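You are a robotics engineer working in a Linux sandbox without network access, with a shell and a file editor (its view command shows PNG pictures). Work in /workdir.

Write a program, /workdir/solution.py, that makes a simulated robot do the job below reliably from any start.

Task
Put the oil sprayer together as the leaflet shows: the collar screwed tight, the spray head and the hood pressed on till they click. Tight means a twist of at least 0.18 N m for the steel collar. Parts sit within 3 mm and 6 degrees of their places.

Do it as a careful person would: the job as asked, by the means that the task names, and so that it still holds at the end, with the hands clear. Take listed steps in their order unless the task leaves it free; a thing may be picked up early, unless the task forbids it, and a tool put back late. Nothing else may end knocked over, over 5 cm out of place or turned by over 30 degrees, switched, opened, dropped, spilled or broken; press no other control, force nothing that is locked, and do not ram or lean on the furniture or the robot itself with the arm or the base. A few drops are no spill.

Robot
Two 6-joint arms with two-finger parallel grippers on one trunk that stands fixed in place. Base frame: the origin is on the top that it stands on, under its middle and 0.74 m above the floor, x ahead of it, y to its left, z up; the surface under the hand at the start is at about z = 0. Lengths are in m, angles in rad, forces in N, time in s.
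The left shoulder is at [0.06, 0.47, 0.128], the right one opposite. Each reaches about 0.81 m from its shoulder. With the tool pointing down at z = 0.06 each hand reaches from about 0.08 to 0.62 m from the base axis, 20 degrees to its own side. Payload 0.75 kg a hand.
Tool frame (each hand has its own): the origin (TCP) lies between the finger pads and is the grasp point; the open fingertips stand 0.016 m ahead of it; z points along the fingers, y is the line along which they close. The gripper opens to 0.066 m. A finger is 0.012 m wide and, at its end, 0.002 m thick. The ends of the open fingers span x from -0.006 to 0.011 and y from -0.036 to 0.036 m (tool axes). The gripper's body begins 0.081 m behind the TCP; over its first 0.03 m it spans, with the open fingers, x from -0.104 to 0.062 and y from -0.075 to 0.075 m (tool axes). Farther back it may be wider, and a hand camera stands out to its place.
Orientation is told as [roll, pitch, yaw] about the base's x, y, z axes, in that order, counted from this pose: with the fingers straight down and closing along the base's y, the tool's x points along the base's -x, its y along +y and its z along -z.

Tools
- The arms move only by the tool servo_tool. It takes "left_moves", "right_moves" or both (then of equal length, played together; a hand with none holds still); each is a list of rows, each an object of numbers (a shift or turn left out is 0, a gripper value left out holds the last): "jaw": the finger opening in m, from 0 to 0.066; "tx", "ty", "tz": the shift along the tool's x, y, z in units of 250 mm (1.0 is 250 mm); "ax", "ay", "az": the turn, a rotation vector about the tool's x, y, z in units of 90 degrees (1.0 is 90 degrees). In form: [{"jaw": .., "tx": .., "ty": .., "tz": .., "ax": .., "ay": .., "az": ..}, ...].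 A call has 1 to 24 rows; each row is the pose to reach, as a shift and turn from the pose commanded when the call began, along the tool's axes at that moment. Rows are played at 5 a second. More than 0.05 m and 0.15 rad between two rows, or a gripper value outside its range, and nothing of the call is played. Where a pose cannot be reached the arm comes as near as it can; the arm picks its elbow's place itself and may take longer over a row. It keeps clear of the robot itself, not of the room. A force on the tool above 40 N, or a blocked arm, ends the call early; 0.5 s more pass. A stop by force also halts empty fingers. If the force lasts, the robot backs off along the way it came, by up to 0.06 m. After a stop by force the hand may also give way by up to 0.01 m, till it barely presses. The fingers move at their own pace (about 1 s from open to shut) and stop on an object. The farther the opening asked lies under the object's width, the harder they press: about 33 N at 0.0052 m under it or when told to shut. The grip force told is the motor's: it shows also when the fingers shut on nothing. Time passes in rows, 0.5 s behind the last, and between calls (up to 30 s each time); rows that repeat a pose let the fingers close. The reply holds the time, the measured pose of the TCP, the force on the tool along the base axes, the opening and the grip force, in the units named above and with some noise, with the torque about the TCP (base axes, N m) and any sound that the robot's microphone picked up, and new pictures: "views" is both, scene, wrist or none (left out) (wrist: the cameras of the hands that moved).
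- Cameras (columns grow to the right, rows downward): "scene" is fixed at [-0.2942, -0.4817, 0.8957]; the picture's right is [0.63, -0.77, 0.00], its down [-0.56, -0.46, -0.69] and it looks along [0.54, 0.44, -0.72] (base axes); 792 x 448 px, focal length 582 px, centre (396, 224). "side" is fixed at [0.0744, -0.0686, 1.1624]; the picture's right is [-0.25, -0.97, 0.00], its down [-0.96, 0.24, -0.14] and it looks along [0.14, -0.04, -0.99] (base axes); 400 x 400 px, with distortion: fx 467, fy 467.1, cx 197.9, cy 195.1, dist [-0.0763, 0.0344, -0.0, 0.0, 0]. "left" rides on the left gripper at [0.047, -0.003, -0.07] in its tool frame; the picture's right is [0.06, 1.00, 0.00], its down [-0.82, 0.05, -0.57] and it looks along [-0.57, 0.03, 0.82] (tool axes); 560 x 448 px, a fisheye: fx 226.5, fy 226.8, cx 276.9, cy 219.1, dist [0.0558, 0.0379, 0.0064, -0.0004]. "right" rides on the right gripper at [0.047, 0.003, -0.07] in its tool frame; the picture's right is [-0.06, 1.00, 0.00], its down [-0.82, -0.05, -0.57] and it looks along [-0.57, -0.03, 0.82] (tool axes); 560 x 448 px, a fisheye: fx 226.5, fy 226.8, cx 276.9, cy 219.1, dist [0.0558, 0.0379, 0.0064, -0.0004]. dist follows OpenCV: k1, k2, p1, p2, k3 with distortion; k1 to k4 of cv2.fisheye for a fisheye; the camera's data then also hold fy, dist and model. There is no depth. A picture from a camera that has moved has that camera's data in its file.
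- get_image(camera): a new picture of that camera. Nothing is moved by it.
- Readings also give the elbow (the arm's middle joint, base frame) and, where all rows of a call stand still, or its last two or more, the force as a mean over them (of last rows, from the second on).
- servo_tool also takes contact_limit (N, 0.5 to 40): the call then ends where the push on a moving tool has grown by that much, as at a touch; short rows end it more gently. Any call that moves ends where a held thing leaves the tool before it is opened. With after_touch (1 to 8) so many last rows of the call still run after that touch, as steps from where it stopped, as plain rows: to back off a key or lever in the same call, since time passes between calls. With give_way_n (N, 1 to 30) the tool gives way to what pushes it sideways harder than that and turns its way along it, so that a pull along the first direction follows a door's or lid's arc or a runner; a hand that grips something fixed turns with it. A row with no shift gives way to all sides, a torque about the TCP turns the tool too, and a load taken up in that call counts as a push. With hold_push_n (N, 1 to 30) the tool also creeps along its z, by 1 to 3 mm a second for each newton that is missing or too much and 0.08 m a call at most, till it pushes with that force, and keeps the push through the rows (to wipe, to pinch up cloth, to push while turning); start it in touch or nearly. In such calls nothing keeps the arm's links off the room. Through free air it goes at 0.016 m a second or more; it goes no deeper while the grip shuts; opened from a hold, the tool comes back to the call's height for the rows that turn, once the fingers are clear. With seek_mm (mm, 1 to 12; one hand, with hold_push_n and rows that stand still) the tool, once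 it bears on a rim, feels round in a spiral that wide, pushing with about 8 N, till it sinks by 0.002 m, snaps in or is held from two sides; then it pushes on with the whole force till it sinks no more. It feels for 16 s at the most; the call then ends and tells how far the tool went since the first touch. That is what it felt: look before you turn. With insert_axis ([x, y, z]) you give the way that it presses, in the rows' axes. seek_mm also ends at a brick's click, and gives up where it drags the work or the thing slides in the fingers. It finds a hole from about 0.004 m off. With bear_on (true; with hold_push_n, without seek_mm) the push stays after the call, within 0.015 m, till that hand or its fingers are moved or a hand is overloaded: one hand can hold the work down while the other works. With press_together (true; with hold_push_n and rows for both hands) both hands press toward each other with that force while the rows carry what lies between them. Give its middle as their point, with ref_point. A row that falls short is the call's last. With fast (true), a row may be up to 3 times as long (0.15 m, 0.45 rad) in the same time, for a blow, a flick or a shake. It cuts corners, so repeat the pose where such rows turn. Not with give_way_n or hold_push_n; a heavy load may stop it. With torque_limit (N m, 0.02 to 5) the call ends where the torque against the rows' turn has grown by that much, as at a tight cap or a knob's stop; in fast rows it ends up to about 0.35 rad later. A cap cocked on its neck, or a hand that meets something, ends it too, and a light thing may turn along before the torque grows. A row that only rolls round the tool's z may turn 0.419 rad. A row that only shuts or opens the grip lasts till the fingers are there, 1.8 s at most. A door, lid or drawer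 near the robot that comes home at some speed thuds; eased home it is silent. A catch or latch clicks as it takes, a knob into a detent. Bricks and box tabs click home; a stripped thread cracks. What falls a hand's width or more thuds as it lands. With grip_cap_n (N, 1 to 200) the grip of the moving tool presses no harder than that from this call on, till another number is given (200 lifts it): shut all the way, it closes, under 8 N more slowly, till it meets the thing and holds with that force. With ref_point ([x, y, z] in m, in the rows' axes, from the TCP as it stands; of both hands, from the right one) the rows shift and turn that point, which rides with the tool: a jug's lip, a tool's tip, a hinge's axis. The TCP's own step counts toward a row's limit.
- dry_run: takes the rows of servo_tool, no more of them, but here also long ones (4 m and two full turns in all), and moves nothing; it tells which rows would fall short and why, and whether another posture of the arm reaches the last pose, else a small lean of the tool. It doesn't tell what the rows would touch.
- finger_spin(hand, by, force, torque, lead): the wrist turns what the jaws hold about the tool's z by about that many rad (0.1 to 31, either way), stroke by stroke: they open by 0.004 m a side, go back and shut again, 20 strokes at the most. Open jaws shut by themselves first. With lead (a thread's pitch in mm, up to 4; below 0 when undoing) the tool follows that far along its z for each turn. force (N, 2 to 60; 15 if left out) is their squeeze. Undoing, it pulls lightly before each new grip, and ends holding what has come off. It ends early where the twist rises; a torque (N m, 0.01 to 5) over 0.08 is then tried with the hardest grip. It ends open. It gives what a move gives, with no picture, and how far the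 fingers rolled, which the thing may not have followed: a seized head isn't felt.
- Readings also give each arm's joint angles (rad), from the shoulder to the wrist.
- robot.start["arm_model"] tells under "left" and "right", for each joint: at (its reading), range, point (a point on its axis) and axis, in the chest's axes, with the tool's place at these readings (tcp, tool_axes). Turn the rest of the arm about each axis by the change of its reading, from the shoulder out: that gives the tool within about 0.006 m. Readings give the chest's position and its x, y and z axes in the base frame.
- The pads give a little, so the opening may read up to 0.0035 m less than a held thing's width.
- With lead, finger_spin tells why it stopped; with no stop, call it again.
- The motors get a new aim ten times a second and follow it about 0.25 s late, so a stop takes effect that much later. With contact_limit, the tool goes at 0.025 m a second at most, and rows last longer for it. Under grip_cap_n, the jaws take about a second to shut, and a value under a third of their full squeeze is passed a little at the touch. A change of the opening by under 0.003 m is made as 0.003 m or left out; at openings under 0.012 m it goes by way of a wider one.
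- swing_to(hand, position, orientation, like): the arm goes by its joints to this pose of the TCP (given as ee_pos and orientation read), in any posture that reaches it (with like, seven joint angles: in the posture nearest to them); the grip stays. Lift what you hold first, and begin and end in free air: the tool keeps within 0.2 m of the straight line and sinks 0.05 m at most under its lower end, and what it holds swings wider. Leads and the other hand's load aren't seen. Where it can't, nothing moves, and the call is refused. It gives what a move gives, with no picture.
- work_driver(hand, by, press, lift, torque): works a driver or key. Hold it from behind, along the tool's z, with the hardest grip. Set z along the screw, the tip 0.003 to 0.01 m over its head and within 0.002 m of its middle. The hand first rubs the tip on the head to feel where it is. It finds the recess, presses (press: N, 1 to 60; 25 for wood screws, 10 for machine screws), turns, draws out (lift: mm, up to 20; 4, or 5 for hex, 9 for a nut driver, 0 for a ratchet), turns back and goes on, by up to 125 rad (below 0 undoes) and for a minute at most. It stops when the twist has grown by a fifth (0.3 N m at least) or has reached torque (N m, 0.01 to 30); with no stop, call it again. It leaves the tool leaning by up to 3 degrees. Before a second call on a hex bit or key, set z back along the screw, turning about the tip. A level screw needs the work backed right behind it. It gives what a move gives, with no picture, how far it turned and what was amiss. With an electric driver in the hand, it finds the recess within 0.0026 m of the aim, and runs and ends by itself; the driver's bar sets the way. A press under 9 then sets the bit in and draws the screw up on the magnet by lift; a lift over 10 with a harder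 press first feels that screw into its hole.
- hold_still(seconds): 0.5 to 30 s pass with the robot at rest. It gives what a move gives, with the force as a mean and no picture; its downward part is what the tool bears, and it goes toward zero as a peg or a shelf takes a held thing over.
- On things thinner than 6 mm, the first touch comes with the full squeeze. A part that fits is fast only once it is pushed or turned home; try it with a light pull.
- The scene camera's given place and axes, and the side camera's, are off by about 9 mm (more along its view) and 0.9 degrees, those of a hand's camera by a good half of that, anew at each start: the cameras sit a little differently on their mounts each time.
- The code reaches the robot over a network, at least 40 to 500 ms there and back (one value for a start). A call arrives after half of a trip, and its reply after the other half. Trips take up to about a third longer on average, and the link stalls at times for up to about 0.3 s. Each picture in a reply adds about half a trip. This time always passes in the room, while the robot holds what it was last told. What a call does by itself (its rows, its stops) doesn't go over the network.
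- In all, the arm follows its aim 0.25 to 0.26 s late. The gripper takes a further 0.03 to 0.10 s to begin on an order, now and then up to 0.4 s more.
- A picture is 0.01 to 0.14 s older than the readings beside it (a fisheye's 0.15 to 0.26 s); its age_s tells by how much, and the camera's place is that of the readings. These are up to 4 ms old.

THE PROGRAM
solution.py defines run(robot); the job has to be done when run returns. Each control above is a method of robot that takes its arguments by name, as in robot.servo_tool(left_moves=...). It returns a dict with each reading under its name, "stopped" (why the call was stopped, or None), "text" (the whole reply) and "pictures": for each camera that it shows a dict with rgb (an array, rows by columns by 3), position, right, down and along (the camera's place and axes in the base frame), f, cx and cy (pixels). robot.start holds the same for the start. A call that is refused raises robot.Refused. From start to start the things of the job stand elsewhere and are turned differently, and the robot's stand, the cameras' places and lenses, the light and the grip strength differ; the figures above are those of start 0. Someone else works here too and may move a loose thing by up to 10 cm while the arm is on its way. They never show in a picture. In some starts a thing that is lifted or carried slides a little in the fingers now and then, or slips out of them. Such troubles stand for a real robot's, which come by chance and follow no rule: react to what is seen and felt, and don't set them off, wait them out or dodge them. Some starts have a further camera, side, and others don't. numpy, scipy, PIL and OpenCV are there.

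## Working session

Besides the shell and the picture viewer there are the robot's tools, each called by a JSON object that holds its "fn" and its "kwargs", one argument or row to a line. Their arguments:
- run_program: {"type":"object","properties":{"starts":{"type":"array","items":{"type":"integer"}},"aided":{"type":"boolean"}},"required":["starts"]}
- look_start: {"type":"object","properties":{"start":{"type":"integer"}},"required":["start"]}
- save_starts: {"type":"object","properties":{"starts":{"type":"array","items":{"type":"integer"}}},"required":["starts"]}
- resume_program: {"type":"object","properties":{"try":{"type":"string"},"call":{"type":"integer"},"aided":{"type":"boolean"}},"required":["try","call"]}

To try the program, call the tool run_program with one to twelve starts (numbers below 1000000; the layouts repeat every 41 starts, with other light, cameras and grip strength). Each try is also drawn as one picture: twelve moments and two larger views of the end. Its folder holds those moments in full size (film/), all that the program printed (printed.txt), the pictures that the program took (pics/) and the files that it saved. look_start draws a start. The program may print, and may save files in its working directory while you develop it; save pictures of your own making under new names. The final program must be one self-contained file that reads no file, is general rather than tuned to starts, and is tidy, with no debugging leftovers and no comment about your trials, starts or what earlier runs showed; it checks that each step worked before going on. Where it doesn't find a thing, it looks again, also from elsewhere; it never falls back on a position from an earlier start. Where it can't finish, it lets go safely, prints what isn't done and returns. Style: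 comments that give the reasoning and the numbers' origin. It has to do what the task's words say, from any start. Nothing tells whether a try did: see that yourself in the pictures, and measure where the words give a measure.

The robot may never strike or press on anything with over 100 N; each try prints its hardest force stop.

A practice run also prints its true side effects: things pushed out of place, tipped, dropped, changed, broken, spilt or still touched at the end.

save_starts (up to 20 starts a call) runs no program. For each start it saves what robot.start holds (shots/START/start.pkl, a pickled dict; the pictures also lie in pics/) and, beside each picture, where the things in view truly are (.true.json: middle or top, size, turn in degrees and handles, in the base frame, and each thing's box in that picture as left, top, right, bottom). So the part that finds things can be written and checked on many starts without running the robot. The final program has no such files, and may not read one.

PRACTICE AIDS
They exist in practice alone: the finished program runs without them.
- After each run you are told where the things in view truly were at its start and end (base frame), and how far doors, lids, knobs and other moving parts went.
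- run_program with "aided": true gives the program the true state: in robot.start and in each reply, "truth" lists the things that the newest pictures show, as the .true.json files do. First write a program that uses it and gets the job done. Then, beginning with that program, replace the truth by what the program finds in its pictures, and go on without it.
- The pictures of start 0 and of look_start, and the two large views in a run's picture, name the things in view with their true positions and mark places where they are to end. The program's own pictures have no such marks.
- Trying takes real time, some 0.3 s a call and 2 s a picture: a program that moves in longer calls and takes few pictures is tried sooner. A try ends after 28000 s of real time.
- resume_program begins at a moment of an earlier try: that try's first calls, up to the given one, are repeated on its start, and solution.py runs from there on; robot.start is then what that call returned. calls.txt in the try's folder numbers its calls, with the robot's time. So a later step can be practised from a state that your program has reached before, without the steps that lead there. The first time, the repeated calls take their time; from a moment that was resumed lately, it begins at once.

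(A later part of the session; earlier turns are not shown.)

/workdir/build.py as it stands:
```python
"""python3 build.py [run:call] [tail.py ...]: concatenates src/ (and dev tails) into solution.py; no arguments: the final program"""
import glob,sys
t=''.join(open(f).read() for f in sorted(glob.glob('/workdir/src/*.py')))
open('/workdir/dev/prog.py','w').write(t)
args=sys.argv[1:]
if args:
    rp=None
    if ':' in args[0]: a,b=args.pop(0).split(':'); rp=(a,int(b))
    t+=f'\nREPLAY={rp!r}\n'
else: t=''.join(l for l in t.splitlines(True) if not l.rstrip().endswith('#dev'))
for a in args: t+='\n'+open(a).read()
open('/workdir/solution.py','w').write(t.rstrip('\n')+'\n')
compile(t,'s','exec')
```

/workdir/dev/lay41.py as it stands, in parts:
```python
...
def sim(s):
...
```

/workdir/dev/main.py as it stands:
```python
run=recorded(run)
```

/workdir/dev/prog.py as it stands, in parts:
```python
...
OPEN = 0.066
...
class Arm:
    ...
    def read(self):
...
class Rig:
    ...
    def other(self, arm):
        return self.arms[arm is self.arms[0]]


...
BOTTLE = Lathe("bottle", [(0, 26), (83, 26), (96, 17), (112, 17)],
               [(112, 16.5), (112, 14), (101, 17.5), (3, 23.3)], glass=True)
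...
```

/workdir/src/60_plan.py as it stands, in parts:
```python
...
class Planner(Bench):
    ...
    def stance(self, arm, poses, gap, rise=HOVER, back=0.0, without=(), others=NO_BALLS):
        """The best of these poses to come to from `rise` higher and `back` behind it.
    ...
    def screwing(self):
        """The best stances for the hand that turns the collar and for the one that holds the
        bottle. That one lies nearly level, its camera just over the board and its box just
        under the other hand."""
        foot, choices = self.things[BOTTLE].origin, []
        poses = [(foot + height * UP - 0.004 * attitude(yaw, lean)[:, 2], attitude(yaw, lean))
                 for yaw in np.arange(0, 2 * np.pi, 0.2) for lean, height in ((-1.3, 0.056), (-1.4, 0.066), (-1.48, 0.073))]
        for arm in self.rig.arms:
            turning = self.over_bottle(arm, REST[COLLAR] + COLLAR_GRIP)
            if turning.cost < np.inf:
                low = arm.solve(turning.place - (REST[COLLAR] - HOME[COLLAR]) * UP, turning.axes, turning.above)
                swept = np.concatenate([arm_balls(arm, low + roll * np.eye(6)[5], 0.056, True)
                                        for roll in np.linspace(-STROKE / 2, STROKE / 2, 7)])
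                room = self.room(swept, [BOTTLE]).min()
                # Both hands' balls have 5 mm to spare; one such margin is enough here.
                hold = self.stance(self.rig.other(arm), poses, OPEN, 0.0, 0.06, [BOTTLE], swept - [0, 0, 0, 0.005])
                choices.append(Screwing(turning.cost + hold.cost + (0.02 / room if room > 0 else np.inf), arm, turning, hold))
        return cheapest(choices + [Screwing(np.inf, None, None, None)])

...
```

```bash
cd /workdir && python3 - <<'E'
p='src/60_plan.py'; t=open(p).read()
t=t.replace("((-1.3, 0.056), (-1.4, 0.066), (-1.48, 0.073))","((-1.4, 0.061), (-1.47, 0.068), (-1.52, 0.072))")
t=t.replace("""                # Both hands' balls have 5 mm to spare; one such margin is enough here.
                hold = self.stance(self.rig.other(arm), poses, OPEN, 0.0, 0.06, [BOTTLE], swept - [0, 0, 0, 0.005])""","""                # The hands come close here, so their balls count without the 5 mm to spare.
                hold = self.stance(self.rig.other(arm), poses, OPEN, 0.0, 0.06, [BOTTLE], swept - [0, 0, 0, 0.01])""")
open(p,'w').write(t)
E
python3 build.py dev/rec.py dev/main.py && cd dev && (python3 -c "
from lay41 import *
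for s in (18,5,25): sim(s)" & python3 -c "
from lay41 import *
for s in (17,26,29): sim(s)"; wait)
```

```text
18|mv 0.8 h103|0.21 0.06|fi 1.8 l h87 a20|pu 3.9 r h99 a-80|co 2.7 r h9 a-10|scr 3.1|sp 2.2 l h9 a0|ho 1.2 r h20 a20|14
17|mv 0.7 h103|0.16 -0.03|fi 1.5 r h87 a0|pu 3.1 r h99 a-70|co 2.6 l h9 a0|scr 3.7|sp 2.1 r h9 a0|ho 1.1 r h20 a0|16
26|mv 0.6 h103|0.25 -0.05|fi 1.7 l h87 a20|pu 5.6 r h72 a90|co 2.1 r h9 a0|scr 2.7|sp 3.0 r h9 a0|ho 0.9 r h20 a0|12
5|0.16 -0.06|fi 2.0 l h87 a-20|pu 2.8 l h99 a-50|co 2.8 r h9 a-10|scr 3.8|sp 2.7 l h9 a-10|ho 1.0 r h20 a0|20
29|mv 0.8 h103|0.16 -0.03|fi 1.8 l h87 a10|pu 3.2 r h99 a-60|co 2.3 r h9 a0|scr 3.6|sp 1.8 r h9 a0|ho 1.0 r h20 a0|15
25|mv 0.5 h103|0.22 -0.01|fi 1.6 l h87 a10|pu 9.7 l h72 a90|co 2.1 l h9 a0|scr 2.9|sp 2.2 r h9 a0|ho 0.9 r h20 a0|39
```

{"fn": "run_program", "kwargs": {
  "starts": [100,101,102,103,104,105]
}}

```text
start 100: the program ran to its end; ended at 791 s after 328 calls; force stops 0; side effects: none; picture: runs/022_start100/film.png
truly, at the start (base frame, m): glass sprayer bottle middle [0.268, -0.1, 0.068], turned -90.0 degrees; steel filter tube middle [0.365, -0.006, 0.059], turned -45.0 degrees; white spray pump middle [0.384, -0.148, 0.024], turned 106.0 degrees; steel collar middle [0.373, -0.219, 0.027], turned -54.0 degrees; green spray head middle [0.217, -0.041, 0.022], turned 70.0 degrees; pale green hood middle [0.358, -0.287, 0.032], turned -101.0 degrees; small maple board middle [0.308, -0.1, 0.006], turned -90.0 degrees; oil sprayer leaflet middle [0.571, -0.088, 0.133], turned -90.0 degrees; drying block middle [0.308, 0.065, 0.032], turned -90.0 degrees
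truly, at the end (base frame, m): glass sprayer bottle middle [0.207, 0.062, 0.068], turned -75.0 degrees; steel filter tube middle [0.207, 0.061, 0.079], turned -60.0 degrees; white spray pump middle [0.207, 0.062, 0.098], turned -155.0 degrees; steel collar middle [0.207, 0.062, 0.125], turned 70.0 degrees; green spray head middle [0.207, 0.062, 0.157], turned 161.0 degrees; pale green hood middle [0.207, 0.062, 0.152], turned -57.0 degrees; small maple board middle [0.308, -0.1, 0.006], turned -90.0 degrees; drying block middle [0.308, 0.065, 0.032], turned -90.0 degrees
Trouble: the collar is not between the fingers.
The oil sprayer is put together.

start 101: the program ran to its end; ended at 656 s after 249 calls; force stops 0; side effects: none; picture: runs/022_start101/film.png
truly, at the start (base frame, m): glass sprayer bottle middle [0.27, -0.06, 0.068], turned -91.0 degrees; steel filter tube middle [0.368, 0.062, 0.059], turned 121.0 degrees; white spray pump middle [0.384, 0.16, 0.024], turned -161.0 degrees; steel collar middle [0.386, -0.18, 0.027], turned 72.0 degrees; green spray head middle [0.171, 0.01, 0.022], turned -141.0 degrees; pale green hood middle [0.354, -0.023, 0.032], turned -97.0 degrees; drying block middle [0.308, 0.165, 0.032], turned -90.0 degrees; small maple board middle [0.308, 0.0, 0.006], turned -90.0 degrees; oil sprayer leaflet middle [0.572, -0.021, 0.133], turned -88.0 degrees
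truly, at the end (base frame, m): glass sprayer bottle middle [0.269, -0.036, 0.068], turned -106.0 degrees; steel filter tube middle [0.269, -0.036, 0.079], turned 104.0 degrees; white spray pump middle [0.269, -0.036, 0.098], turned 27.0 degrees; steel collar middle [0.269, -0.036, 0.125], turned 32.0 degrees; green spray head middle [0.269, -0.036, 0.157], turned 159.0 degrees; pale green hood middle [0.269, -0.036, 0.152], turned -68.0 degrees; drying block middle [0.308, 0.165, 0.032], turned -90.0 degrees
The oil sprayer is put together.

start 102: the program ran to its end; ended at 934 s after 407 calls; force stops 0; side effects: none; picture: runs/022_start102/film.png
truly, at the start (base frame, m): glass sprayer bottle middle [0.261, -0.009, 0.068], turned 105.0 degrees; steel filter tube middle [0.308, 0.175, 0.064], turned -90.0 degrees; white spray pump middle [0.344, 0.295, 0.024], turned -4.0 degrees; steel collar middle [0.407, 0.074, 0.027], turned -107.0 degrees; green spray head middle [0.18, -0.093, 0.022], turned 22.0 degrees; pale green hood middle [0.339, 0.071, 0.032], turned -97.0 degrees; drying block middle [0.308, 0.215, 0.032], turned -90.0 degrees; small maple board middle [0.308, 0.05, 0.006], turned -90.0 degrees; oil sprayer leaflet middle [0.577, 0.05, 0.133], turned -88.0 degrees
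truly, at the end (base frame, m): glass sprayer bottle middle [0.259, -0.011, 0.068], turned 104.0 degrees; steel filter tube middle [0.259, -0.011, 0.079], turned -117.0 degrees; white spray pump middle [0.259, -0.011, 0.098], turned -164.0 degrees; steel collar middle [0.259, -0.011, 0.125], turned -30.0 degrees; green spray head middle [0.259, -0.011, 0.157], turned -110.0 degrees; pale green hood middle [0.259, -0.011, 0.152], turned -62.0 degrees; drying block middle [0.308, 0.214, 0.032], turned -90.0 degrees; small maple board middle [0.308, 0.05, 0.006], turned -90.0 degrees
Trouble: the pump was not found.
Trouble: the pump was not found.
Trouble: the pump was not found.
Trouble: the hood is not between the fingers.
The oil sprayer is put together.

start 103: the program ran to its end; ended at 851 s after 355 calls; force stops 0; side effects: none; picture: runs/022_start103/film.png
truly, at the start (base frame, m): glass sprayer bottle middle [0.318, -0.05, 0.068], turned -90.0 degrees; steel filter tube middle [0.452, 0.094, 0.059], turned 77.0 degrees; white spray pump middle [0.416, -0.033, 0.023], turned 57.0 degrees; steel collar middle [0.333, -0.267, 0.027], turned 42.0 degrees; green spray head middle [0.274, -0.212, 0.022], turned -176.0 degrees; pale green hood middle [0.43, -0.261, 0.032], turned -125.0 degrees; drying block middle [0.358, 0.115, 0.032], turned -90.0 degrees; small maple board middle [0.358, -0.05, 0.006], turned -90.0 degrees; oil sprayer leaflet middle [0.621, -0.055, 0.133], turned -93.0 degrees
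truly, at the end (base frame, m): glass sprayer bottle middle [0.264, -0.041, 0.068], turned -90.0 degrees; steel filter tube middle [0.264, -0.041, 0.079], turned 56.0 degrees; white spray pump middle [0.263, -0.041, 0.098], turned -131.0 degrees; steel collar middle [0.264, -0.041, 0.125], turned 108.0 degrees; pale green hood middle [0.264, -0.041, 0.152], turned -102.0 degrees; drying block middle [0.358, 0.115, 0.032], turned -90.0 degrees; herb rub tin middle [0.088, 0.715, 0.012], turned -79.0 degrees
Trouble: the right arm was stopped: stopped in row 6 (right hand): the held thing left the tool; the commanded pose is now the measured one.
Trouble: the hood is not between the fingers.
The oil sprayer is put together.

start 104: the program ran to its end; ended at 782 s after 284 calls; force stops 0; side effects: none; picture: runs/022_start104/film.png
truly, at the start (base frame, m): glass sprayer bottle middle [0.219, -0.165, 0.068], turned -88.0 degrees; steel filter tube middle [0.298, 0.149, 0.059], turned 71.0 degrees; white spray pump middle [0.285, 0.022, 0.023], turned -21.0 degrees; steel collar middle [0.301, -0.084, 0.027], turned 136.0 degrees; green spray head middle [0.136, 0.085, 0.022], turned 176.0 degrees; pale green hood middle [0.349, -0.004, 0.032], turned -86.0 degrees; small maple board middle [0.252, 0.0, 0.006], turned -89.0 degrees; oil sprayer leaflet middle [0.521, 0.015, 0.133], turned -93.0 degrees; drying block middle [0.249, 0.165, 0.032], turned -89.0 degrees
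truly, at the end (base frame, m): glass sprayer bottle middle [0.195, 0.02, 0.068], turned -88.0 degrees; steel filter tube middle [0.196, 0.02, 0.079], turned 91.0 degrees; white spray pump middle [0.195, 0.021, 0.098], turned -174.0 degrees; steel collar middle [0.195, 0.02, 0.125], turned 96.0 degrees; green spray head middle [0.196, 0.02, 0.157], turned -33.0 degrees; pale green hood middle [0.195, 0.02, 0.152], turned -69.0 degrees; drying block middle [0.249, 0.164, 0.032], turned -89.0 degrees
The oil sprayer is put together.

start 105: the program ran to its end; ended at 893 s after 346 calls; force stops 0; side effects: none; picture: runs/022_start105/film.png
truly, at the start (base frame, m): glass sprayer bottle middle [0.268, -0.154, 0.068], turned 55.0 degrees; steel filter tube middle [0.408, 0.116, 0.059], turned 97.0 degrees; white spray pump middle [0.394, 0.188, 0.023], turned -14.0 degrees; steel collar middle [0.397, -0.166, 0.027], turned 171.0 degrees; green spray head middle [0.132, -0.181, 0.01], turned -140.0 degrees; pale green hood middle [0.317, -0.237, 0.032], turned -132.0 degrees; drying block middle [0.308, 0.115, 0.032], turned -90.0 degrees; small maple board middle [0.308, -0.05, 0.006], turned -90.0 degrees; oil sprayer leaflet middle [0.579, -0.052, 0.133], turned -89.0 degrees
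truly, at the end (base frame, m): glass sprayer bottle middle [0.205, 0.02, 0.068], turned 37.0 degrees; steel filter tube middle [0.205, 0.02, 0.079], turned 112.0 degrees; white spray pump middle [0.205, 0.019, 0.098], turned 3.0 degrees; steel collar middle [0.205, 0.02, 0.125], turned 87.0 degrees; green spray head middle [0.205, 0.019, 0.157], turned -57.0 degrees; pale green hood middle [0.205, 0.02, 0.152], turned -102.0 degrees; drying block middle [0.308, 0.115, 0.032], turned -90.0 degrees; small maple board middle [0.308, -0.05, 0.006], turned -90.0 degrees
Trouble: the right arm was stopped: out of reach.
The oil sprayer is put together.
```

```bash
cd /workdir && cat runs/022_start100/out.txt | cut -c1-220
```

```text
[46] search hood merit 0.499 ('standing', array([ 0.3588, -0.2884,  0.0326]), 0.48)
[46] search spray head merit 0.635 ('standing', array([ 0.2177, -0.0416,  0.0221]), 0.46)
[46] search filter tube merit 0.452 ('standing', array([ 0.3658, -0.007 ,  0.0609]), 0.39)
[46] search bottle merit 0.057 ('standing', array([ 0.269 , -0.1004,  0.0687]), 0.13)
[46] search pump merit 0.268 ('lying', array([ 0.3842, -0.1497,  0.0248]), 0.38)
[46] search collar merit 0.167 ('standing', array([ 0.3735, -0.2202,  0.028 ]), 0.23)
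[46] bottle [(np.float64(15.4), array([0.2102, 0.0207])), (np.float64(15.4), array([0.2102, 0.0607])), (np.float64(16.3), array([0.2097, 0.099 ])), (np.float64(16.8), array([ 0.2813, -0.0678]))]
[46] move bottle cost 0.8 right 0.1035 [-0.1736  0.     -0.9848] to [0.2102 0.0607 0.1258]
[49] down bottle q 0.18 [-0.6 -0.1  0.9] tilt 0.0
[51] down bottle q 0.18 [-0.4 -0.2  0.5] tilt 0.0
[54] gripped right p [ 268.2 -100.3  127. ] gap 33.3
[61] set bottle q 0.16 [-0.6  0.5 -0.8] tilt 0.0
[61] mount filter tube cost 1.8 left 0.087 [-0.342   0.     -0.9397]
[67] down filter tube q 0.43 [0.5 0.2 0.1] tilt 0.0
[69] down filter tube q 0.42 [-0.3  0.1 -0. ] tilt 0.0
[74] gripped left p [365.7  -6.2 111.6] gap 30.6
[76] lookouts 1.2 2.6 cost 5.6 6.1
[83] watch2 bottle q 0.15 [-0.4 -0.8  0. ] tilt 0.0
[83] watch2 filter tube q 0.18 [ 1.5  0.2 -2.1] tilt 0.1
[86] watch1 bottle q 0.14 [0.2 0.3 0.4] tilt 0.0
[86] watch1 filter tube q 0.17 [ 0.  -0.   0.8] tilt 0.0
[86] off 0.2
[87] lower 0.10400000000000001 [  0.3139   0.3484 103.1339] [-0.5 -1.  -0.9]
[88] lower 0.045000000000000005 [-0.0988 -1.1371 44.7008] [ 1.7 -5.7  1.5]
[89] lower 0.035 [ 0.015   0.148  34.8549] [ 2.1 -7.5  3.2]
[92] confirm filter tube q 0.15 [-0.6 -1.1 -0.5] tilt 0.0
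[92] mount pump cost 3.8 right 0.099 [ 0.9397  0.     -0.342 ]
[96] down pump q 0.43 [ 0.4  0.3 -2.1] tilt 2.8
[98] down pump q 0.40 [0.2 0.1 0.1] tilt 0.1
[102] gripped right p [ 424.3 -141.    42.3] gap 14.4
[106] lookouts 4.0 5.2 cost 5.9 4.9
[113] watch2 bottle q 0.15 [-1.  -0.1  1.5] tilt 0.0
[113] watch2 pump q 0.20 [ 0.2 -3.1 -2.1] tilt 2.5
[115] watch1 bottle q 0.18 [0. 0. 0.] tilt 0.0
[115] watch1 pump q 0.24 [-0.3  1.2  1.1] tilt 0.7
[115] off 0.7
[116] lower 0.10600000000000001 [  0.373    0.2521 106.4974] [3.2 2.1 0.3]
[117] lower 0.038 [-1.5822  0.2419 37.8618] [-1.9 -2.6 -1. ]
[118] lower 0.028 [ 0.9205  0.4981 28.0084] [ 1.1  3.6 -0.4]
[121] confirm pump q 0.23 [1.  0.6 0.1] tilt 0.0
[121] mount collar cost 2.3 right 0.0095 [ 0.1736  0.     -0.9848]
[127] down collar q 0.02 [-1.5 -1.  -0.6] tilt 0.0
[129] down collar q 0.01 [-0.3 -0.6 -0. ] tilt 0.0
[132] gripped right p [ 372.9 -217.5   30.9] gap 0.0
[132] TROUBLE the collar is not between the fingers
[175] search hood merit 0.464 ('standing', array([ 0.3588, -0.2885,  0.0327]), 0.48)
[175] search spray head merit 0.575 ('standing', array([ 0.2176, -0.0419,  0.022 ]), 0.48)
[175] search bottle merit 0.165 ('standing', array([0.21  , 0.0604, 0.0856]), 0.22)
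[175] search collar merit 0.160 ('standing', array([ 0.3108, -0.2148,  0.0277]), 0.21)
[175] bottle [(np.float64(13.2), array([0.2106, 0.0176])), (np.float64(12.7), array([0.2113, 0.0578])), (np.float64(13.3), array([0.2113, 0.0978])), (np.float64(14.8), array([ 0.2802, -0.0693]))]
[175] move bottle cost 0.7 left 0.1035 [ 0.  0. -1.] to [0.2113 0.0578 0.1255]
[178] down bottle q 0.24 [-0.2 -0.5  1. ] tilt 0.0
[180] down bottle q 0.20 [-0.   0.1  0.1] tilt 0.0
[182] gripped left p [210.9  57.5 128.3] gap 32.4
[189] set bottle q 0.23 [0.4 0.6 1.8] tilt 0.0
[189] mount collar cost 2.4 right 0.0095 [-0.1736  0.     -0.9848]
[194] down collar q 0.21 [0.2 0.3 0.2] tilt 0.0
[196] down collar q 0.25 [0.  0.  0.4] tilt 0.0
[200] gripped right p [ 310.8 -215.1   33.8] gap 42.9
[203] lookouts 4.0 5.2 cost 6.1 6.1
[210] watch2 bottle q 0.15 [-1.2  0.6  1.8] tilt 0.0
[210] watch2 collar q 0.27 [-0.6 -0.3 -0.5] tilt 0.5
[216] settle failed [  0.0313  -0.4809  -1.3497 -19.3578  -1.8899   0.4745]
[217] watch1 bottle q 0.18 [ 0.  0. -0.] tilt 0.0
[217] watch1 collar q 0.31 [0.  0.  0.3] tilt 0.1
[217] off 0.8
[218] lower 0.13599999999999998 [  0.3338  -0.2166 131.4371] [-0.8 -3.6 -4. ]
[219] lower 0.11449999999999999 [ -0.3258   0.1265 111.2212] [ 7.  21.2  5.9]
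[220] lower 0.1045 [ -0.5204   0.7266 107.312 ] [ 0.4  5.1 -0.4]
[223] confirm collar q 0.17 [-0.8 -0.4  0.3] tilt 0.0
[223] screw cost 3.2 left [0.2078 0.0575 0.0842] [ 0.3619  0.9308 -0.0508]
[231] holds right p [207.4  56.5  82.7] gap 50.1
[233] down bottle q 0.15 [-0.7 -0.4  1.9] tilt 0.0
[235] down bottle q 0.18 [-0.   0.1  0.8] tilt 0.0
[239] stroke turned 2.39 twist 0.09 gap 42.0 [208.1769  61.1953 141.2266] False
[242] stroke turned 4.77 twist 0.03 gap 43.2 [207.3997  60.2696 139.6449] False
[245] stroke turned 7.17 twist 0.1 gap 42.0 [208.0831  61.091  138.4175] False
[248] stroke turned 9.56 twist 0.16 gap 42.9 [208.5972  61.1786 136.717 ] False
[251] stroke turned 11.95 twist 0.04 gap 42.3 [208.5137  61.2835 135.9272] False
[254]    #254 servo_tool stopped=stopped in row 10 (left hand): the torque grew by the amount asked; the commanded pose is now the measured one  {'stopped in row 10 (left hand)': 'the torque grew by the amount asked; the
[254] stroke turned 12.71 twist -0.13 gap 42.6 [207.8937  60.8941 135.3117] True
[255] twist 0.26
[256] twist 0.41
[257] twist 0.41
[258] twist 0.56
[263] mount spray head cost 2.2 left 0.0095 [ 0.  0. -1.]
[269] down spray head q 0.35 [ 0.3 -1.2 -1.6] tilt 0.0
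[271] down spray head q 0.36 [-0. -0. -0.] tilt 0.0
[275] gripped left p [216.6 -45.7  31. ] gap 19.8
[277] lookouts 1.2 2.6 cost 6.8 5.9
[284] watch2 bottle q 0.14 [0.9 1.3 0.5] tilt 0.0
[284] watch2 spray head q 0.25 [-0.2  0.5  0.7] tilt 0.2
[289] watch1 bottle q 0.13 [-0.  -0.  -0.4] tilt 0.0
[289] watch1 spray head q 0.22 [ 0. -0. -0.] tilt 0.1
[289] off 0.4
[290] lower 0.143 [  0.2366  -0.7418 143.2148] [ 2.3 -9.1  5.4]
[291]    #291 servo_tool stopped=None  {'heard': 'snap'}
[291] press 12 snap [ -0.3121  -0.1841 135.6382] [-1.9  6.  -5.6]
[294] confirm spray head q 0.18 [0.  0.  0.3] tilt 0.0
[294] mount hood cost 1.1 right 0.02 [-0.342   0.     -0.9397]
[299] down hood q 0.40 [-1.3  1.1  0.3] tilt 0.0
[301] down hood q 0.38 [ 0.2 -0.  -0.2] tilt 0.0
[306] gripped right p [ 357.1 -287.9   43.7] gap 36.3
[309] lookouts 3.8 5.0 cost 5.9 5.6
[314] watch2 bottle q 0.12 [-1.7  0.6  1. ] tilt 0.0
[314] watch2 hood q 0.38 [-0.5 -1.1 -0.8] tilt 0.1
[317] watch1 bottle q 0.15 [-0.   0.  -0.4] tilt 0.0
[317] watch1 hood q 0.33 [ 0.   0.  -0.3] tilt 0.1
[317] off 0.7
[318] lower 0.147 [ -0.7604   0.3658 147.4625] [2.4 4.7 1.4]
[319] lower 0.134 [ -1.082   -1.1903 132.7969] [-2.3 -5.7 -5. ]
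[320] lower 0.124 [  0.8537   1.6893 123.9376] [ 3.6 14.4  5.9]
[321]    #321 servo_tool stopped=None  {'heard': 'snap'}
[321] press 12 snap [  0.4289  -1.1845 119.2161] [ 4.9 16.5  7.9]
[324] confirm hood q 0.24 [ 0.8 -1.1  0.9] tilt 0.0
[328] real time 946
```

View /workdir/runs/022_start100/film.png

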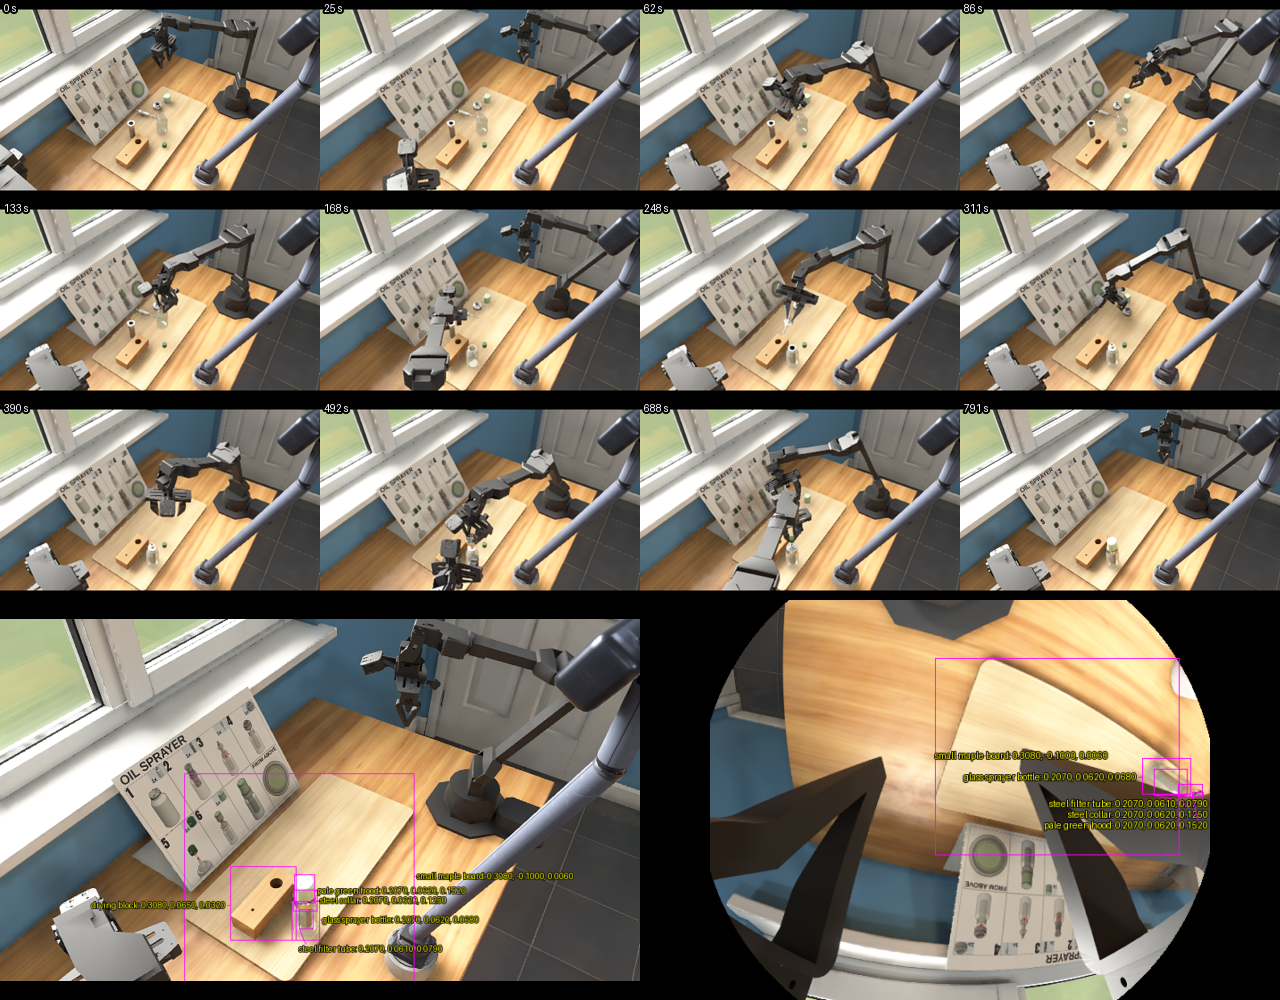

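```bash
cd /workdir && for s in 102 103; do echo == $s; cat runs/022_start$s/out.txt | sed 's/np.float64//g; s/array//g; s/  */ /g' | grep -v "lookouts\|^\[[0-9]*\] twist\|#[0-9]* servo_tool stopped=None" | cut -c1-150; done
```

```text
== 102
[46] search hood merit 0.503 ('standing', ([0.3472, 0.0728, 0.0327]), 0.46)
[46] search spray head merit 0.572 ('standing', ([ 0.1886, -0.091 , 0.0216]), 0.45)
[46] search filter tube merit 0.283 ('standing', ([0.3152, 0.1766, 0.0637]), 0.3)
[46] search bottle merit 0.052 ('standing', ([ 0.2694, -0.007 , 0.0687]), 0.12)
[46] search pump merit 0.084 ('lying', ([0.351 , 0.2966, 0.024 ]), 0.21)
[46] search collar merit 0.133 ('standing', ([0.4147, 0.076 , 0.0281]), 0.18)
[46] TROUBLE the pump was not found
[86] search hood merit 0.524 ('standing', ([0.3469, 0.073 , 0.0329]), 0.5)
[86] search spray head merit 0.442 ('standing', ([ 0.1886, -0.091 , 0.0222]), 0.36)
[86] search filter tube merit 0.253 ('standing', ([0.3153, 0.1764, 0.0628]), 0.27)
[86] search bottle merit 0.045 ('standing', ([ 0.2695, -0.0069, 0.0686]), 0.12)
[86] search pump merit 0.038 ('lying', ([ 0.1231, -0.0955, 0.0116]), 0.09)
[86] search collar merit 0.109 ('standing', ([0.4146, 0.076 , 0.0278]), 0.16)
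[86] TROUBLE the pump was not found
[124] search hood merit 0.524 ('standing', ([0.3471, 0.0731, 0.0332]), 0.49)
[124] search spray head merit 0.543 ('standing', ([ 0.1879, -0.0909, 0.0212]), 0.44)
[124] search filter tube merit 0.222 ('standing', ([0.3153, 0.1765, 0.0618]), 0.22)
[124] search bottle merit 0.048 ('standing', ([ 0.2692, -0.0067, 0.0689]), 0.13)
[124] search pump merit 0.042 ('lying', ([ 0.1809, -0.0551, 0.0233]), 0.1)
[124] search collar merit 0.125 ('standing', ([0.4146, 0.0761, 0.0279]), 0.18)
[124] TROUBLE the pump was not found
[162] search hood merit 0.569 ('standing', ([0.3469, 0.0729, 0.0328]), 0.51)
[162] search spray head merit 0.502 ('standing', ([ 0.1884, -0.0913, 0.0222]), 0.41)
[162] search filter tube merit 0.341 ('standing', ([0.3149, 0.1764, 0.0634]), 0.33)
[162] search bottle merit 0.053 ('standing', ([ 0.2689, -0.0072, 0.0688]), 0.14)
[162] search pump merit 0.113 ('lying', ([0.3508, 0.2965, 0.0243]), 0.23)
[162] search collar merit 0.131 ('standing', ([0.4145, 0.076 , 0.0277]), 0.18)
[162] bottle [((12.9), None), ((12.9), ([0.2318, 0.0118])), ((13.7), ([0.2704, 0.0006])), ((14.2), ([ 0.2313, -0.0278])), ((13.3), ([0.2202, 0.0493]))
[162] mount filter tube cost 1.7 left 0.087 [-0.1736 0. -0.9848]
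[165] down filter tube q 0.43 [ 0.5 -0.4 1.6] tilt 0.0
[167] down filter tube q 0.43 [-0.3 0.4 0.5] tilt 0.0
[170] gripped left p [316.3 175.9 115.7] gap 29.1
[178] watch2 bottle q 0.20 [-1. -0.4 -1.5] tilt 0.0
[178] watch2 filter tube q 0.18 [-0.6 -0.4 -1.4] tilt 0.2
[183] watch1 bottle q 0.17 [ 0. -0. -0.1] tilt 0.0
[183] watch1 filter tube q 0.15 [-1.5 0.7 0.3] tilt 0.1
[183] off 1.8
[184] lower 0.10400000000000001 [ -0.3956 -0.0515 105.6525] [ 5.8 -15.7 7.9]
[185] lower 0.045000000000000005 [-0.7528 0.9075 43.986 ] [-0.9 2.1 -2.8]
[186] lower 0.035 [-0.0783 -0.9553 35.3587] [ 2.7 -4.9 1. ]
[189] confirm filter tube q 0.15 [-0.3 0.1 0.4] tilt 0.0
[189] mount pump cost 2.5 left 0.099 [-0.6428 0. -0.766 ]
[195] down pump q 0.44 [-1.1 0.4 -0.4] tilt 1.3
[197] down pump q 0.37 [-0.5 -0. 0.3] tilt 0.2
[200] gripped left p [348.9 345.1 37. ] gap 14.6
[209] watch2 bottle q 0.14 [ 0.3 0.7 -0. ] tilt 0.0
[209] watch2 pump q 0.18 [-0.4 3. -1.7] tilt 1.4
[211] watch1 bottle q 0.15 [ 0. -0. -0.3] tilt 0.0
[211] watch1 pump q 0.16 [-0.7 0.2 -1.8] tilt 0.1
[211] off 0.5
[212] lower 0.10600000000000001 [ -0.594 -0.1689 106.3526] [-2.2 4.7 -3.4]
[213] lower 0.038 [ 1.4278 0.332 38.7489] [ 2.4 -6.2 1.6]
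[214] lower 0.028 [-0.2277 0.2014 27.4891] [ 2.5 -5.2 -0.3]
[217] confirm pump q 0.21 [-0. 0. -0.8] tilt 0.0
[217] mount collar cost 2.3 left 0.0095 [-0.1736 0. -0.9848]
[222] down collar q 0.22 [-0.9 -0.2 1. ] tilt 0.0
[224] down collar q 0.23 [ 0. -0.5 0.1] tilt 0.0
[227] gripped left p [412.3 75.2 33.8] gap 42.8
[236] watch2 bottle q 0.14 [-0.2 -1.5 -0. ] tilt 0.0
[236] watch2 collar q 0.29 [-0.7 -1.1 -3.5] tilt 2.2
[238] watch1 bottle q 0.19 [-0.3 0.1 0.2] tilt 0.0
[238] watch1 collar q 0.28 [-0.4 0.2 0.4] tilt 0.2
[238] off 0.4
[239] lower 0.13599999999999998 [ 1.4776 -1.1277 138.3654] [ 4.7 -12.4 4.6]
[240] lower 0.11449999999999999 [ -0.4629 0.684 115.3509] [ 4.2 -12.3 7.1]
[241] lower 0.1045 [ 0.3251 -0.6006 101.7242] [ 8.3 -20. 7.7]
[244] confirm collar q 0.18 [ 1. -0.4 0.8] tilt 0.0
[244] screw cost 2.9 right [ 0.2658 -0.0048 0.0842] [ 0.4679 -0.8823 -0.0508]
[250] holds left p [264.6 -4.9 83.3] gap 49.9
[253] down bottle q 0.17 [0. 0.9 1. ] tilt 0.0
[255] down bottle q 0.19 [-0. -0.1 0.6] tilt 0.0
[259] stroke turned 2.39 twist 0.06 gap 43.4 [268.2208 -7.2919 140.3385] False
[262] stroke turned 4.79 twist 0.04 gap 42.2 [268.4018 -7.8765 138.6918] False
[265] stroke turned 7.18 twist 0.09 gap 43.4 [267.8868 -7.9566 138.0107] False
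[268] stroke turned 9.57 twist 0.01 gap 42.2 [268.4991 -7.882 137.3033] False
[271] stroke turned 11.95 twist 0.08 gap 43.4 [267.9957 -7.7588 136.4071] False
[274] #274 servo_tool stopped=stopped in row 9 (right hand): the torque grew by the amount asked; the commanded pose is now the measured one {'stopped
[274] stroke turned 12.77 twist -0.24 gap 42.2 [268.2186 -7.489 136.2642] True
[286] mount spray head cost 2.1 right 0.0095 [ 0. 0. -1.]
[292] down spray head q 0.42 [ 0.2 1.7 -1.2] tilt 0.0
[294] down spray head q 0.47 [-0.1 -0. -0.4] tilt 0.0
[300] settle failed [ 0.6905 1.9427 0.5569 7.1524 -2.2376 0.5331]
[301] gripped right p [186.1 -90.2 30.1] gap 20.1
[311] watch2 bottle q 0.14 [-1.8 0.1 1.3] tilt 0.0
[311] watch2 spray head q 0.20 [-1.6 -1.4 0.4] tilt 2.9
[314] watch1 bottle q 0.17 [-0. -0. 0.7] tilt 0.0
[314] watch1 spray head q 0.15 [0.4 0.7 3.1] tilt 0.9
[314] off 1.4
[315] lower 0.143 [ 0.3042 -0.3025 143.9256] [2.6 7.1 3.8]
[316] press 12 snap [ -0.2277 -0.7589 136.1017] [ -4.3 -11. -6.4]
[319] confirm spray head q 0.16 [ 0.2 0.3 -0.3] tilt 0.0
[319] mount hood cost 1.3 left 0.02 [-0.1736 0. -0.9848]
[325] down hood q 0.04 [-2.8 3.1 -0.2] tilt 0.0
[327] down hood q 0.02 [ 0. -0. -0.2] tilt 0.0
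[330] gripped left p [343.8 74.8 43.4] gap 0.0
[330] TROUBLE the hood is not between the fingers
[373] search hood merit 0.434 ('standing', ([0.3669, 0.0084, 0.033 ]), 0.43)
[373] search bottle merit 0.081 ('standing', ([ 0.2659, -0.0086, 0.0903]), 0.11)
[373] bottle [((1.4), None), ((4.7), ([ 0.2218, -0.0118])), ((5.0), ([0.2625, 0. ])), ((4.7), ([0.2218, 0.0282])), ((4.7), ([ 0.2222, -0.0487]))]
[373] mount hood cost 1.4 left 0.02 [ 0.1736 0. -0.9848]
[377] down hood q 0.40 [-0.6 0.1 0.3] tilt 0.0
[379] down hood q 0.36 [-0.2 -0. -0.1] tilt 0.0
[385] gripped left p [369.2 11.5 42.4] gap 36.3
[394] watch2 bottle q 0.16 [-0.5 -0.2 -0.8] tilt 0.0
[394] watch2 hood q 0.29 [-0.4 -0.1 -1.2] tilt 0.4
[397] watch1 bottle q 0.14 [ 0.3 -0.1 -0.1] tilt 0.0
[397] watch1 hood q 0.30 [ 0.5 -0.3 -0.3] tilt 0.4
[397] off 0.3
[398] lower 0.147 [ 1.4841 -0.6842 146.2165] [ 0.7 -0.8 -1.2]
[399] lower 0.134 [ 1.1762 0.2242 134.3694] [ 5.2 -11.1 4.3]
[400] lower 0.124 [ -0.7379 0.2395 125.1485] [ 0.9 -1.8 -0.3]
[401] press 12 snap [ 1.2861 -0.2976 120.1775] [ 1.4 -1.7 -1.9]
[404] confirm hood q 0.23 [ 0.8 -0.3 0.8] tilt 0.0
[407] real time 1132
== 103
[46] search hood merit 0.525 ('standing', ([ 0.4305, -0.2585, 0.0324]), 0.49)
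[46] search spray head merit 0.556 ('standing', ([ 0.2733, -0.2105, 0.0216]), 0.42)
[46] search filter tube merit 0.452 ('standing', ([0.4495, 0.0972, 0.0599]), 0.41)
[46] search bottle merit 0.077 ('standing', ([ 0.316 , -0.0478, 0.068 ]), 0.17)
[46] search pump merit 0.233 ('lying', ([ 0.4136, -0.0294, 0.0236]), 0.33)
[46] search collar merit 0.171 ('standing', ([ 0.3331, -0.2653, 0.0273]), 0.23)
[46] bottle [((13.9), ([0.2618, 0.0018])), ((13.6), ([ 0.2613, -0.0378])), ((15.2), ([ 0.3004, -0.0094])), ((15.5), ([0.2604, 0.0406]))]
[46] move bottle cost 0.5 right 0.1035 [ 0. 0. -1.] to [ 0.2613 -0.0378 0.1255]
[49] down bottle q 0.20 [-0.4 0.5 -0.4] tilt 0.0
[51] down bottle q 0.17 [-0.5 -0.2 1.1] tilt 0.0
[54] gripped right p [316.5 -44.7 126.7] gap 33.5
[61] set bottle q 0.21 [-0.1 -0.2 0.2] tilt 0.0
[61] mount filter tube cost 1.6 left 0.087 [-0.342 0. -0.9397]
[65] down filter tube q 0.46 [ 0.3 -0.4 0.9] tilt 0.0
[67] down filter tube q 0.44 [ 0.2 0.2 -0.3] tilt 0.0
[69] gripped left p [449.1 97.8 110. ] gap 30.3
[77] watch2 bottle q 0.14 [-3.5 -0.4 0.6] tilt 0.0
[77] watch2 filter tube q 0.16 [-2.4 -0.1 0.5] tilt 1.2
[82] watch1 bottle q 0.05 [ 0. -0. -0.9] tilt 0.0
[82] watch1 filter tube q 0.21 [-0. -0.2 0.5] tilt 0.2
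[82] off 0.5
[83] lower 0.10400000000000001 [ -0.1661 -0.4882 103.6518] [ 1.9 -2.9 -0.9]
[84] lower 0.045000000000000005 [ 0.3582 -0.1392 47.4341] [ 1.4 0.4 -0.7]
[85] lower 0.035 [ 0.7771 -0.7593 34.7368] [ 1.6 -4.2 0.8]
[88] confirm filter tube q 0.10 [ 0.6 -0.2 -3.5] tilt 0.0
[88] mount pump cost 4.2 right 0.099 [ 0.866 0. -0.5 ]
[94] down pump q 0.34 [-0.9 -2.6 -2.6] tilt 2.1
[96] down pump q 0.35 [-0.5 0.5 -0.3] tilt 0.1
[98] gripped right p [445.4 -55.2 39. ] gap 14.7
[99] #99 servo_tool stopped=stopped in row 6 (right hand): the held thing left the tool; the commanded pose is now the measured one {'stopped in row 6
[99] TROUBLE the right arm was stopped: stopped in row 6 (right hand): the held thing left the tool; the commanded pose is now the measured one
[143] search hood merit 0.515 ('standing', ([ 0.4306, -0.2585, 0.0324]), 0.48)
[143] search spray head merit 0.485 ('standing', ([ 0.2736, -0.2103, 0.0214]), 0.39)
[143] search bottle merit 0.199 ('standing', ([ 0.2606, -0.0397, 0.0692]), 0.22)
[143] search pump merit 0.237 ('lying', ([ 0.4069, -0.0334, 0.0238]), 0.32)
[143] search collar merit 0.153 ('standing', ([ 0.3333, -0.2652, 0.0275]), 0.21)
[143] bottle [((10.3), None), ((14.2), ([0.2618, 0.0018])), ((13.8), ([ 0.2613, -0.0378])), ((15.4), ([ 0.3004, -0.0094])), ((15.8), ([0.2604, 0.0406]
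[143] mount pump cost 3.0 right 0.099 [ 0.866 0. -0.5 ]
[146] down pump q 0.36 [-1.7 -1.9 -2.8] tilt 2.3
[148] down pump q 0.36 [-0.2 0.2 -0.2] tilt 0.0
[152] gripped right p [432.2 -63.9 40.5] gap 14.7
[161] watch2 bottle q 0.14 [0. 0. 0.6] tilt 0.0
[161] watch2 pump q 0.20 [1.6 1.3 1.1] tilt 0.6
[164] watch1 bottle q 0.18 [ 0.1 0.1 -0.3] tilt 0.0
[164] watch1 pump q 0.14 [ 0. 0.4 -0.4] tilt 0.1
[164] off 0.4
[165] lower 0.10600000000000001 [ 0.492 0.3107 106.6298] [ 0.5 0. -1.1]
[166] lower 0.038 [-1.1007 0.0697 38.7475] [-4.5 -4.4 -2.6]
[167] lower 0.028 [ 0.8034 0.7037 28.865 ] [-2.2 -2. -0.4]
[170] confirm pump q 0.18 [0.5 0.7 0.3] tilt 0.0
[170] mount collar cost 1.8 right 0.0095 [ 0. 0. -1.]
[175] down collar q 0.29 [-0. -0.3 0.3] tilt 0.0
[177] down collar q 0.26 [-0.1 0.4 0.5] tilt 0.0
[180] gripped right p [ 335.8 -265. 32.6] gap 43.0
[189] watch2 bottle q 0.14 [0.3 0.2 2.4] tilt 0.0
[189] watch2 collar q 0.16 [-0. 0.8 0.9] tilt 0.5
[192] watch1 bottle q 0.17 [ 0. -0. 0.] tilt 0.0
[192] watch1 collar q 0.22 [ 0.3 -0.2 0.7] tilt 0.2
[192] off 0.2
[193] lower 0.13599999999999998 [ 1.0156 0.3179 137.5443] [ 1. 4.9 -1. ]
[194] lower 0.11449999999999999 [ 0.279 -0.2308 116.3205] [-1. -1.1 -2.2]
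[195] lower 0.1045 [ 0.2258 -0.2388 104.1487] [2.5 5.1 1.7]
[198] confirm collar q 0.15 [-0. 0. 0.8] tilt 0.0
[198] screw cost 2.7 right [ 0.2579 -0.0369 0.0842] [ 0.7746 -0.6305 -0.0508]
[206] holds left p [257.3 -37.4 84.2] gap 50.1
[208] down bottle q 0.17 [-1.4 -0.9 0.7] tilt 0.0
[210] down bottle q 0.18 [ 0.3 -0.1 0.4] tilt 0.0
[215] stroke turned 2.39 twist 0.11 gap 43.2 [261.3943 -41.6098 141.7092] False
[218] stroke turned 4.78 twist 0.1 gap 43.2 [261.5742 -41.7345 141.09 ] False
[221] stroke turned 7.17 twist 0.04 gap 42.5 [261.2887 -41.8413 140.3012] False
[224] stroke turned 9.56 twist 0.08 gap 43.6 [261.7003 -42.0469 139.0261] False
[227] stroke turned 11.95 twist 0.03 gap 42.3 [261.1888 -41.7708 138.7078] False
[230] #230 servo_tool stopped=stopped in row 9 (right hand): the torque grew by the amount asked; the commanded pose is now the measured one {'stopped
[230] stroke turned 12.66 twist -0.13 gap 43.6 [259.7532 -39.9367 138.5715] True
[241] #241 servo_tool stopped=stopped in row 2 (right hand): the torque grew by the amount asked; the commanded pose is now the measured one {'stopped
[241] stroke turned 12.68 twist -0.2 gap 42.4 [259.3815 -40.4278 138.2878] True
[248] mount spray head cost 1.9 right 0.0095 [ 0. 0. -1.]
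[253] down spray head q 0.33 [ 0.1 1.2 -1. ] tilt 0.0
[255] down spray head q 0.36 [ 0.1 0.3 -0.6] tilt 0.0
[259] gripped right p [ 276.4 -206.6 30.7] gap 20.0
[268] watch2 bottle q 0.14 [0.5 1.1 2.5] tilt 0.0
[268] watch2 spray head q 0.28 [-0.8 0.8 1.3] tilt 0.4
[270] watch1 bottle q 0.14 [ 0.2 -0.3 0.4] tilt 0.0
[270] watch1 spray head q 0.13 [ 0.2 -0.3 1. ] tilt 0.0
[270] off 0.5
[271] lower 0.143 [ -0.293 0.0153 143.5864] [4.8 9.5 2.8]
[272] press 12 [ -0.1512 0.6118 139.564 ] [1.6 4.8 2.2]
[273] press 19 snap [ 0.1007 -0.3345 136.0847] [ 2.7 4.8 -0.9]
[276] confirm spray head q 0.23 [-0.2 0.3 -0. ] tilt 0.0
[276] mount hood cost 0.9 right 0.02 [ 0. 0. -1.]
[282] down hood q 0.03 [-0.2 -1.7 0.2] tilt 0.0
[284] down hood q 0.03 [3. 1. 1.] tilt 0.0
[286] gripped right p [ 435.4 -257.3 43.5] gap 0.0
[286] TROUBLE the hood is not between the fingers
[327] search hood merit 0.497 ('standing', ([ 0.3681, -0.2393, 0.0316]), 0.47)
[327] search bottle merit 0.111 ('standing', ([ 0.2617, -0.0404, 0.0895]), 0.14)
[327] bottle [((0.8), None), ((4.5), ([0.2622, 0.0013])), ((4.3), ([ 0.2613, -0.0378])), ((4.5), ([ 0.3013, -0.0078])), ((4.9), ([0.2607, 0.0402]))]
[327] mount hood cost 0.8 right 0.02 [ 0. 0. -1.]
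[330] down hood q 0.28 [-0.8 1.6 -0.1] tilt 0.0
[332] down hood q 0.27 [ 0.1 0.2 -0.5] tilt 0.0
[334] gripped right p [ 368.8 -236.1 40.4] gap 36.4
[343] watch2 bottle q 0.14 [0.4 1.2 1.5] tilt 0.0
[343] watch2 hood q 0.31 [-0. 0.9 3.2] tilt 0.9
[345] watch1 bottle q 0.20 [-0. -0. -0.1] tilt 0.0
[345] watch1 hood q 0.31 [-0.3 -0.3 -0.3] tilt 0.1
[345] off 1.2
[346] lower 0.147 [ 1.3019 -0.6298 146.6663] [3.2 6.2 2.6]
[347] lower 0.134 [ -0.3501 -0.8645 133.0718] [ 2.3 3.8 -0.5]
[348] lower 0.124 [ -0.4317 -0.2433 125.967 ] [ -5.2 -10.3 -6.7]
[349] press 12 snap [ 0.0564 1.2819 119.0293] [ 2.6 4.5 -1.9]
[352] confirm hood q 0.16 [0.2 0.3 0.5] tilt 0.0
[355] real time 1066
```

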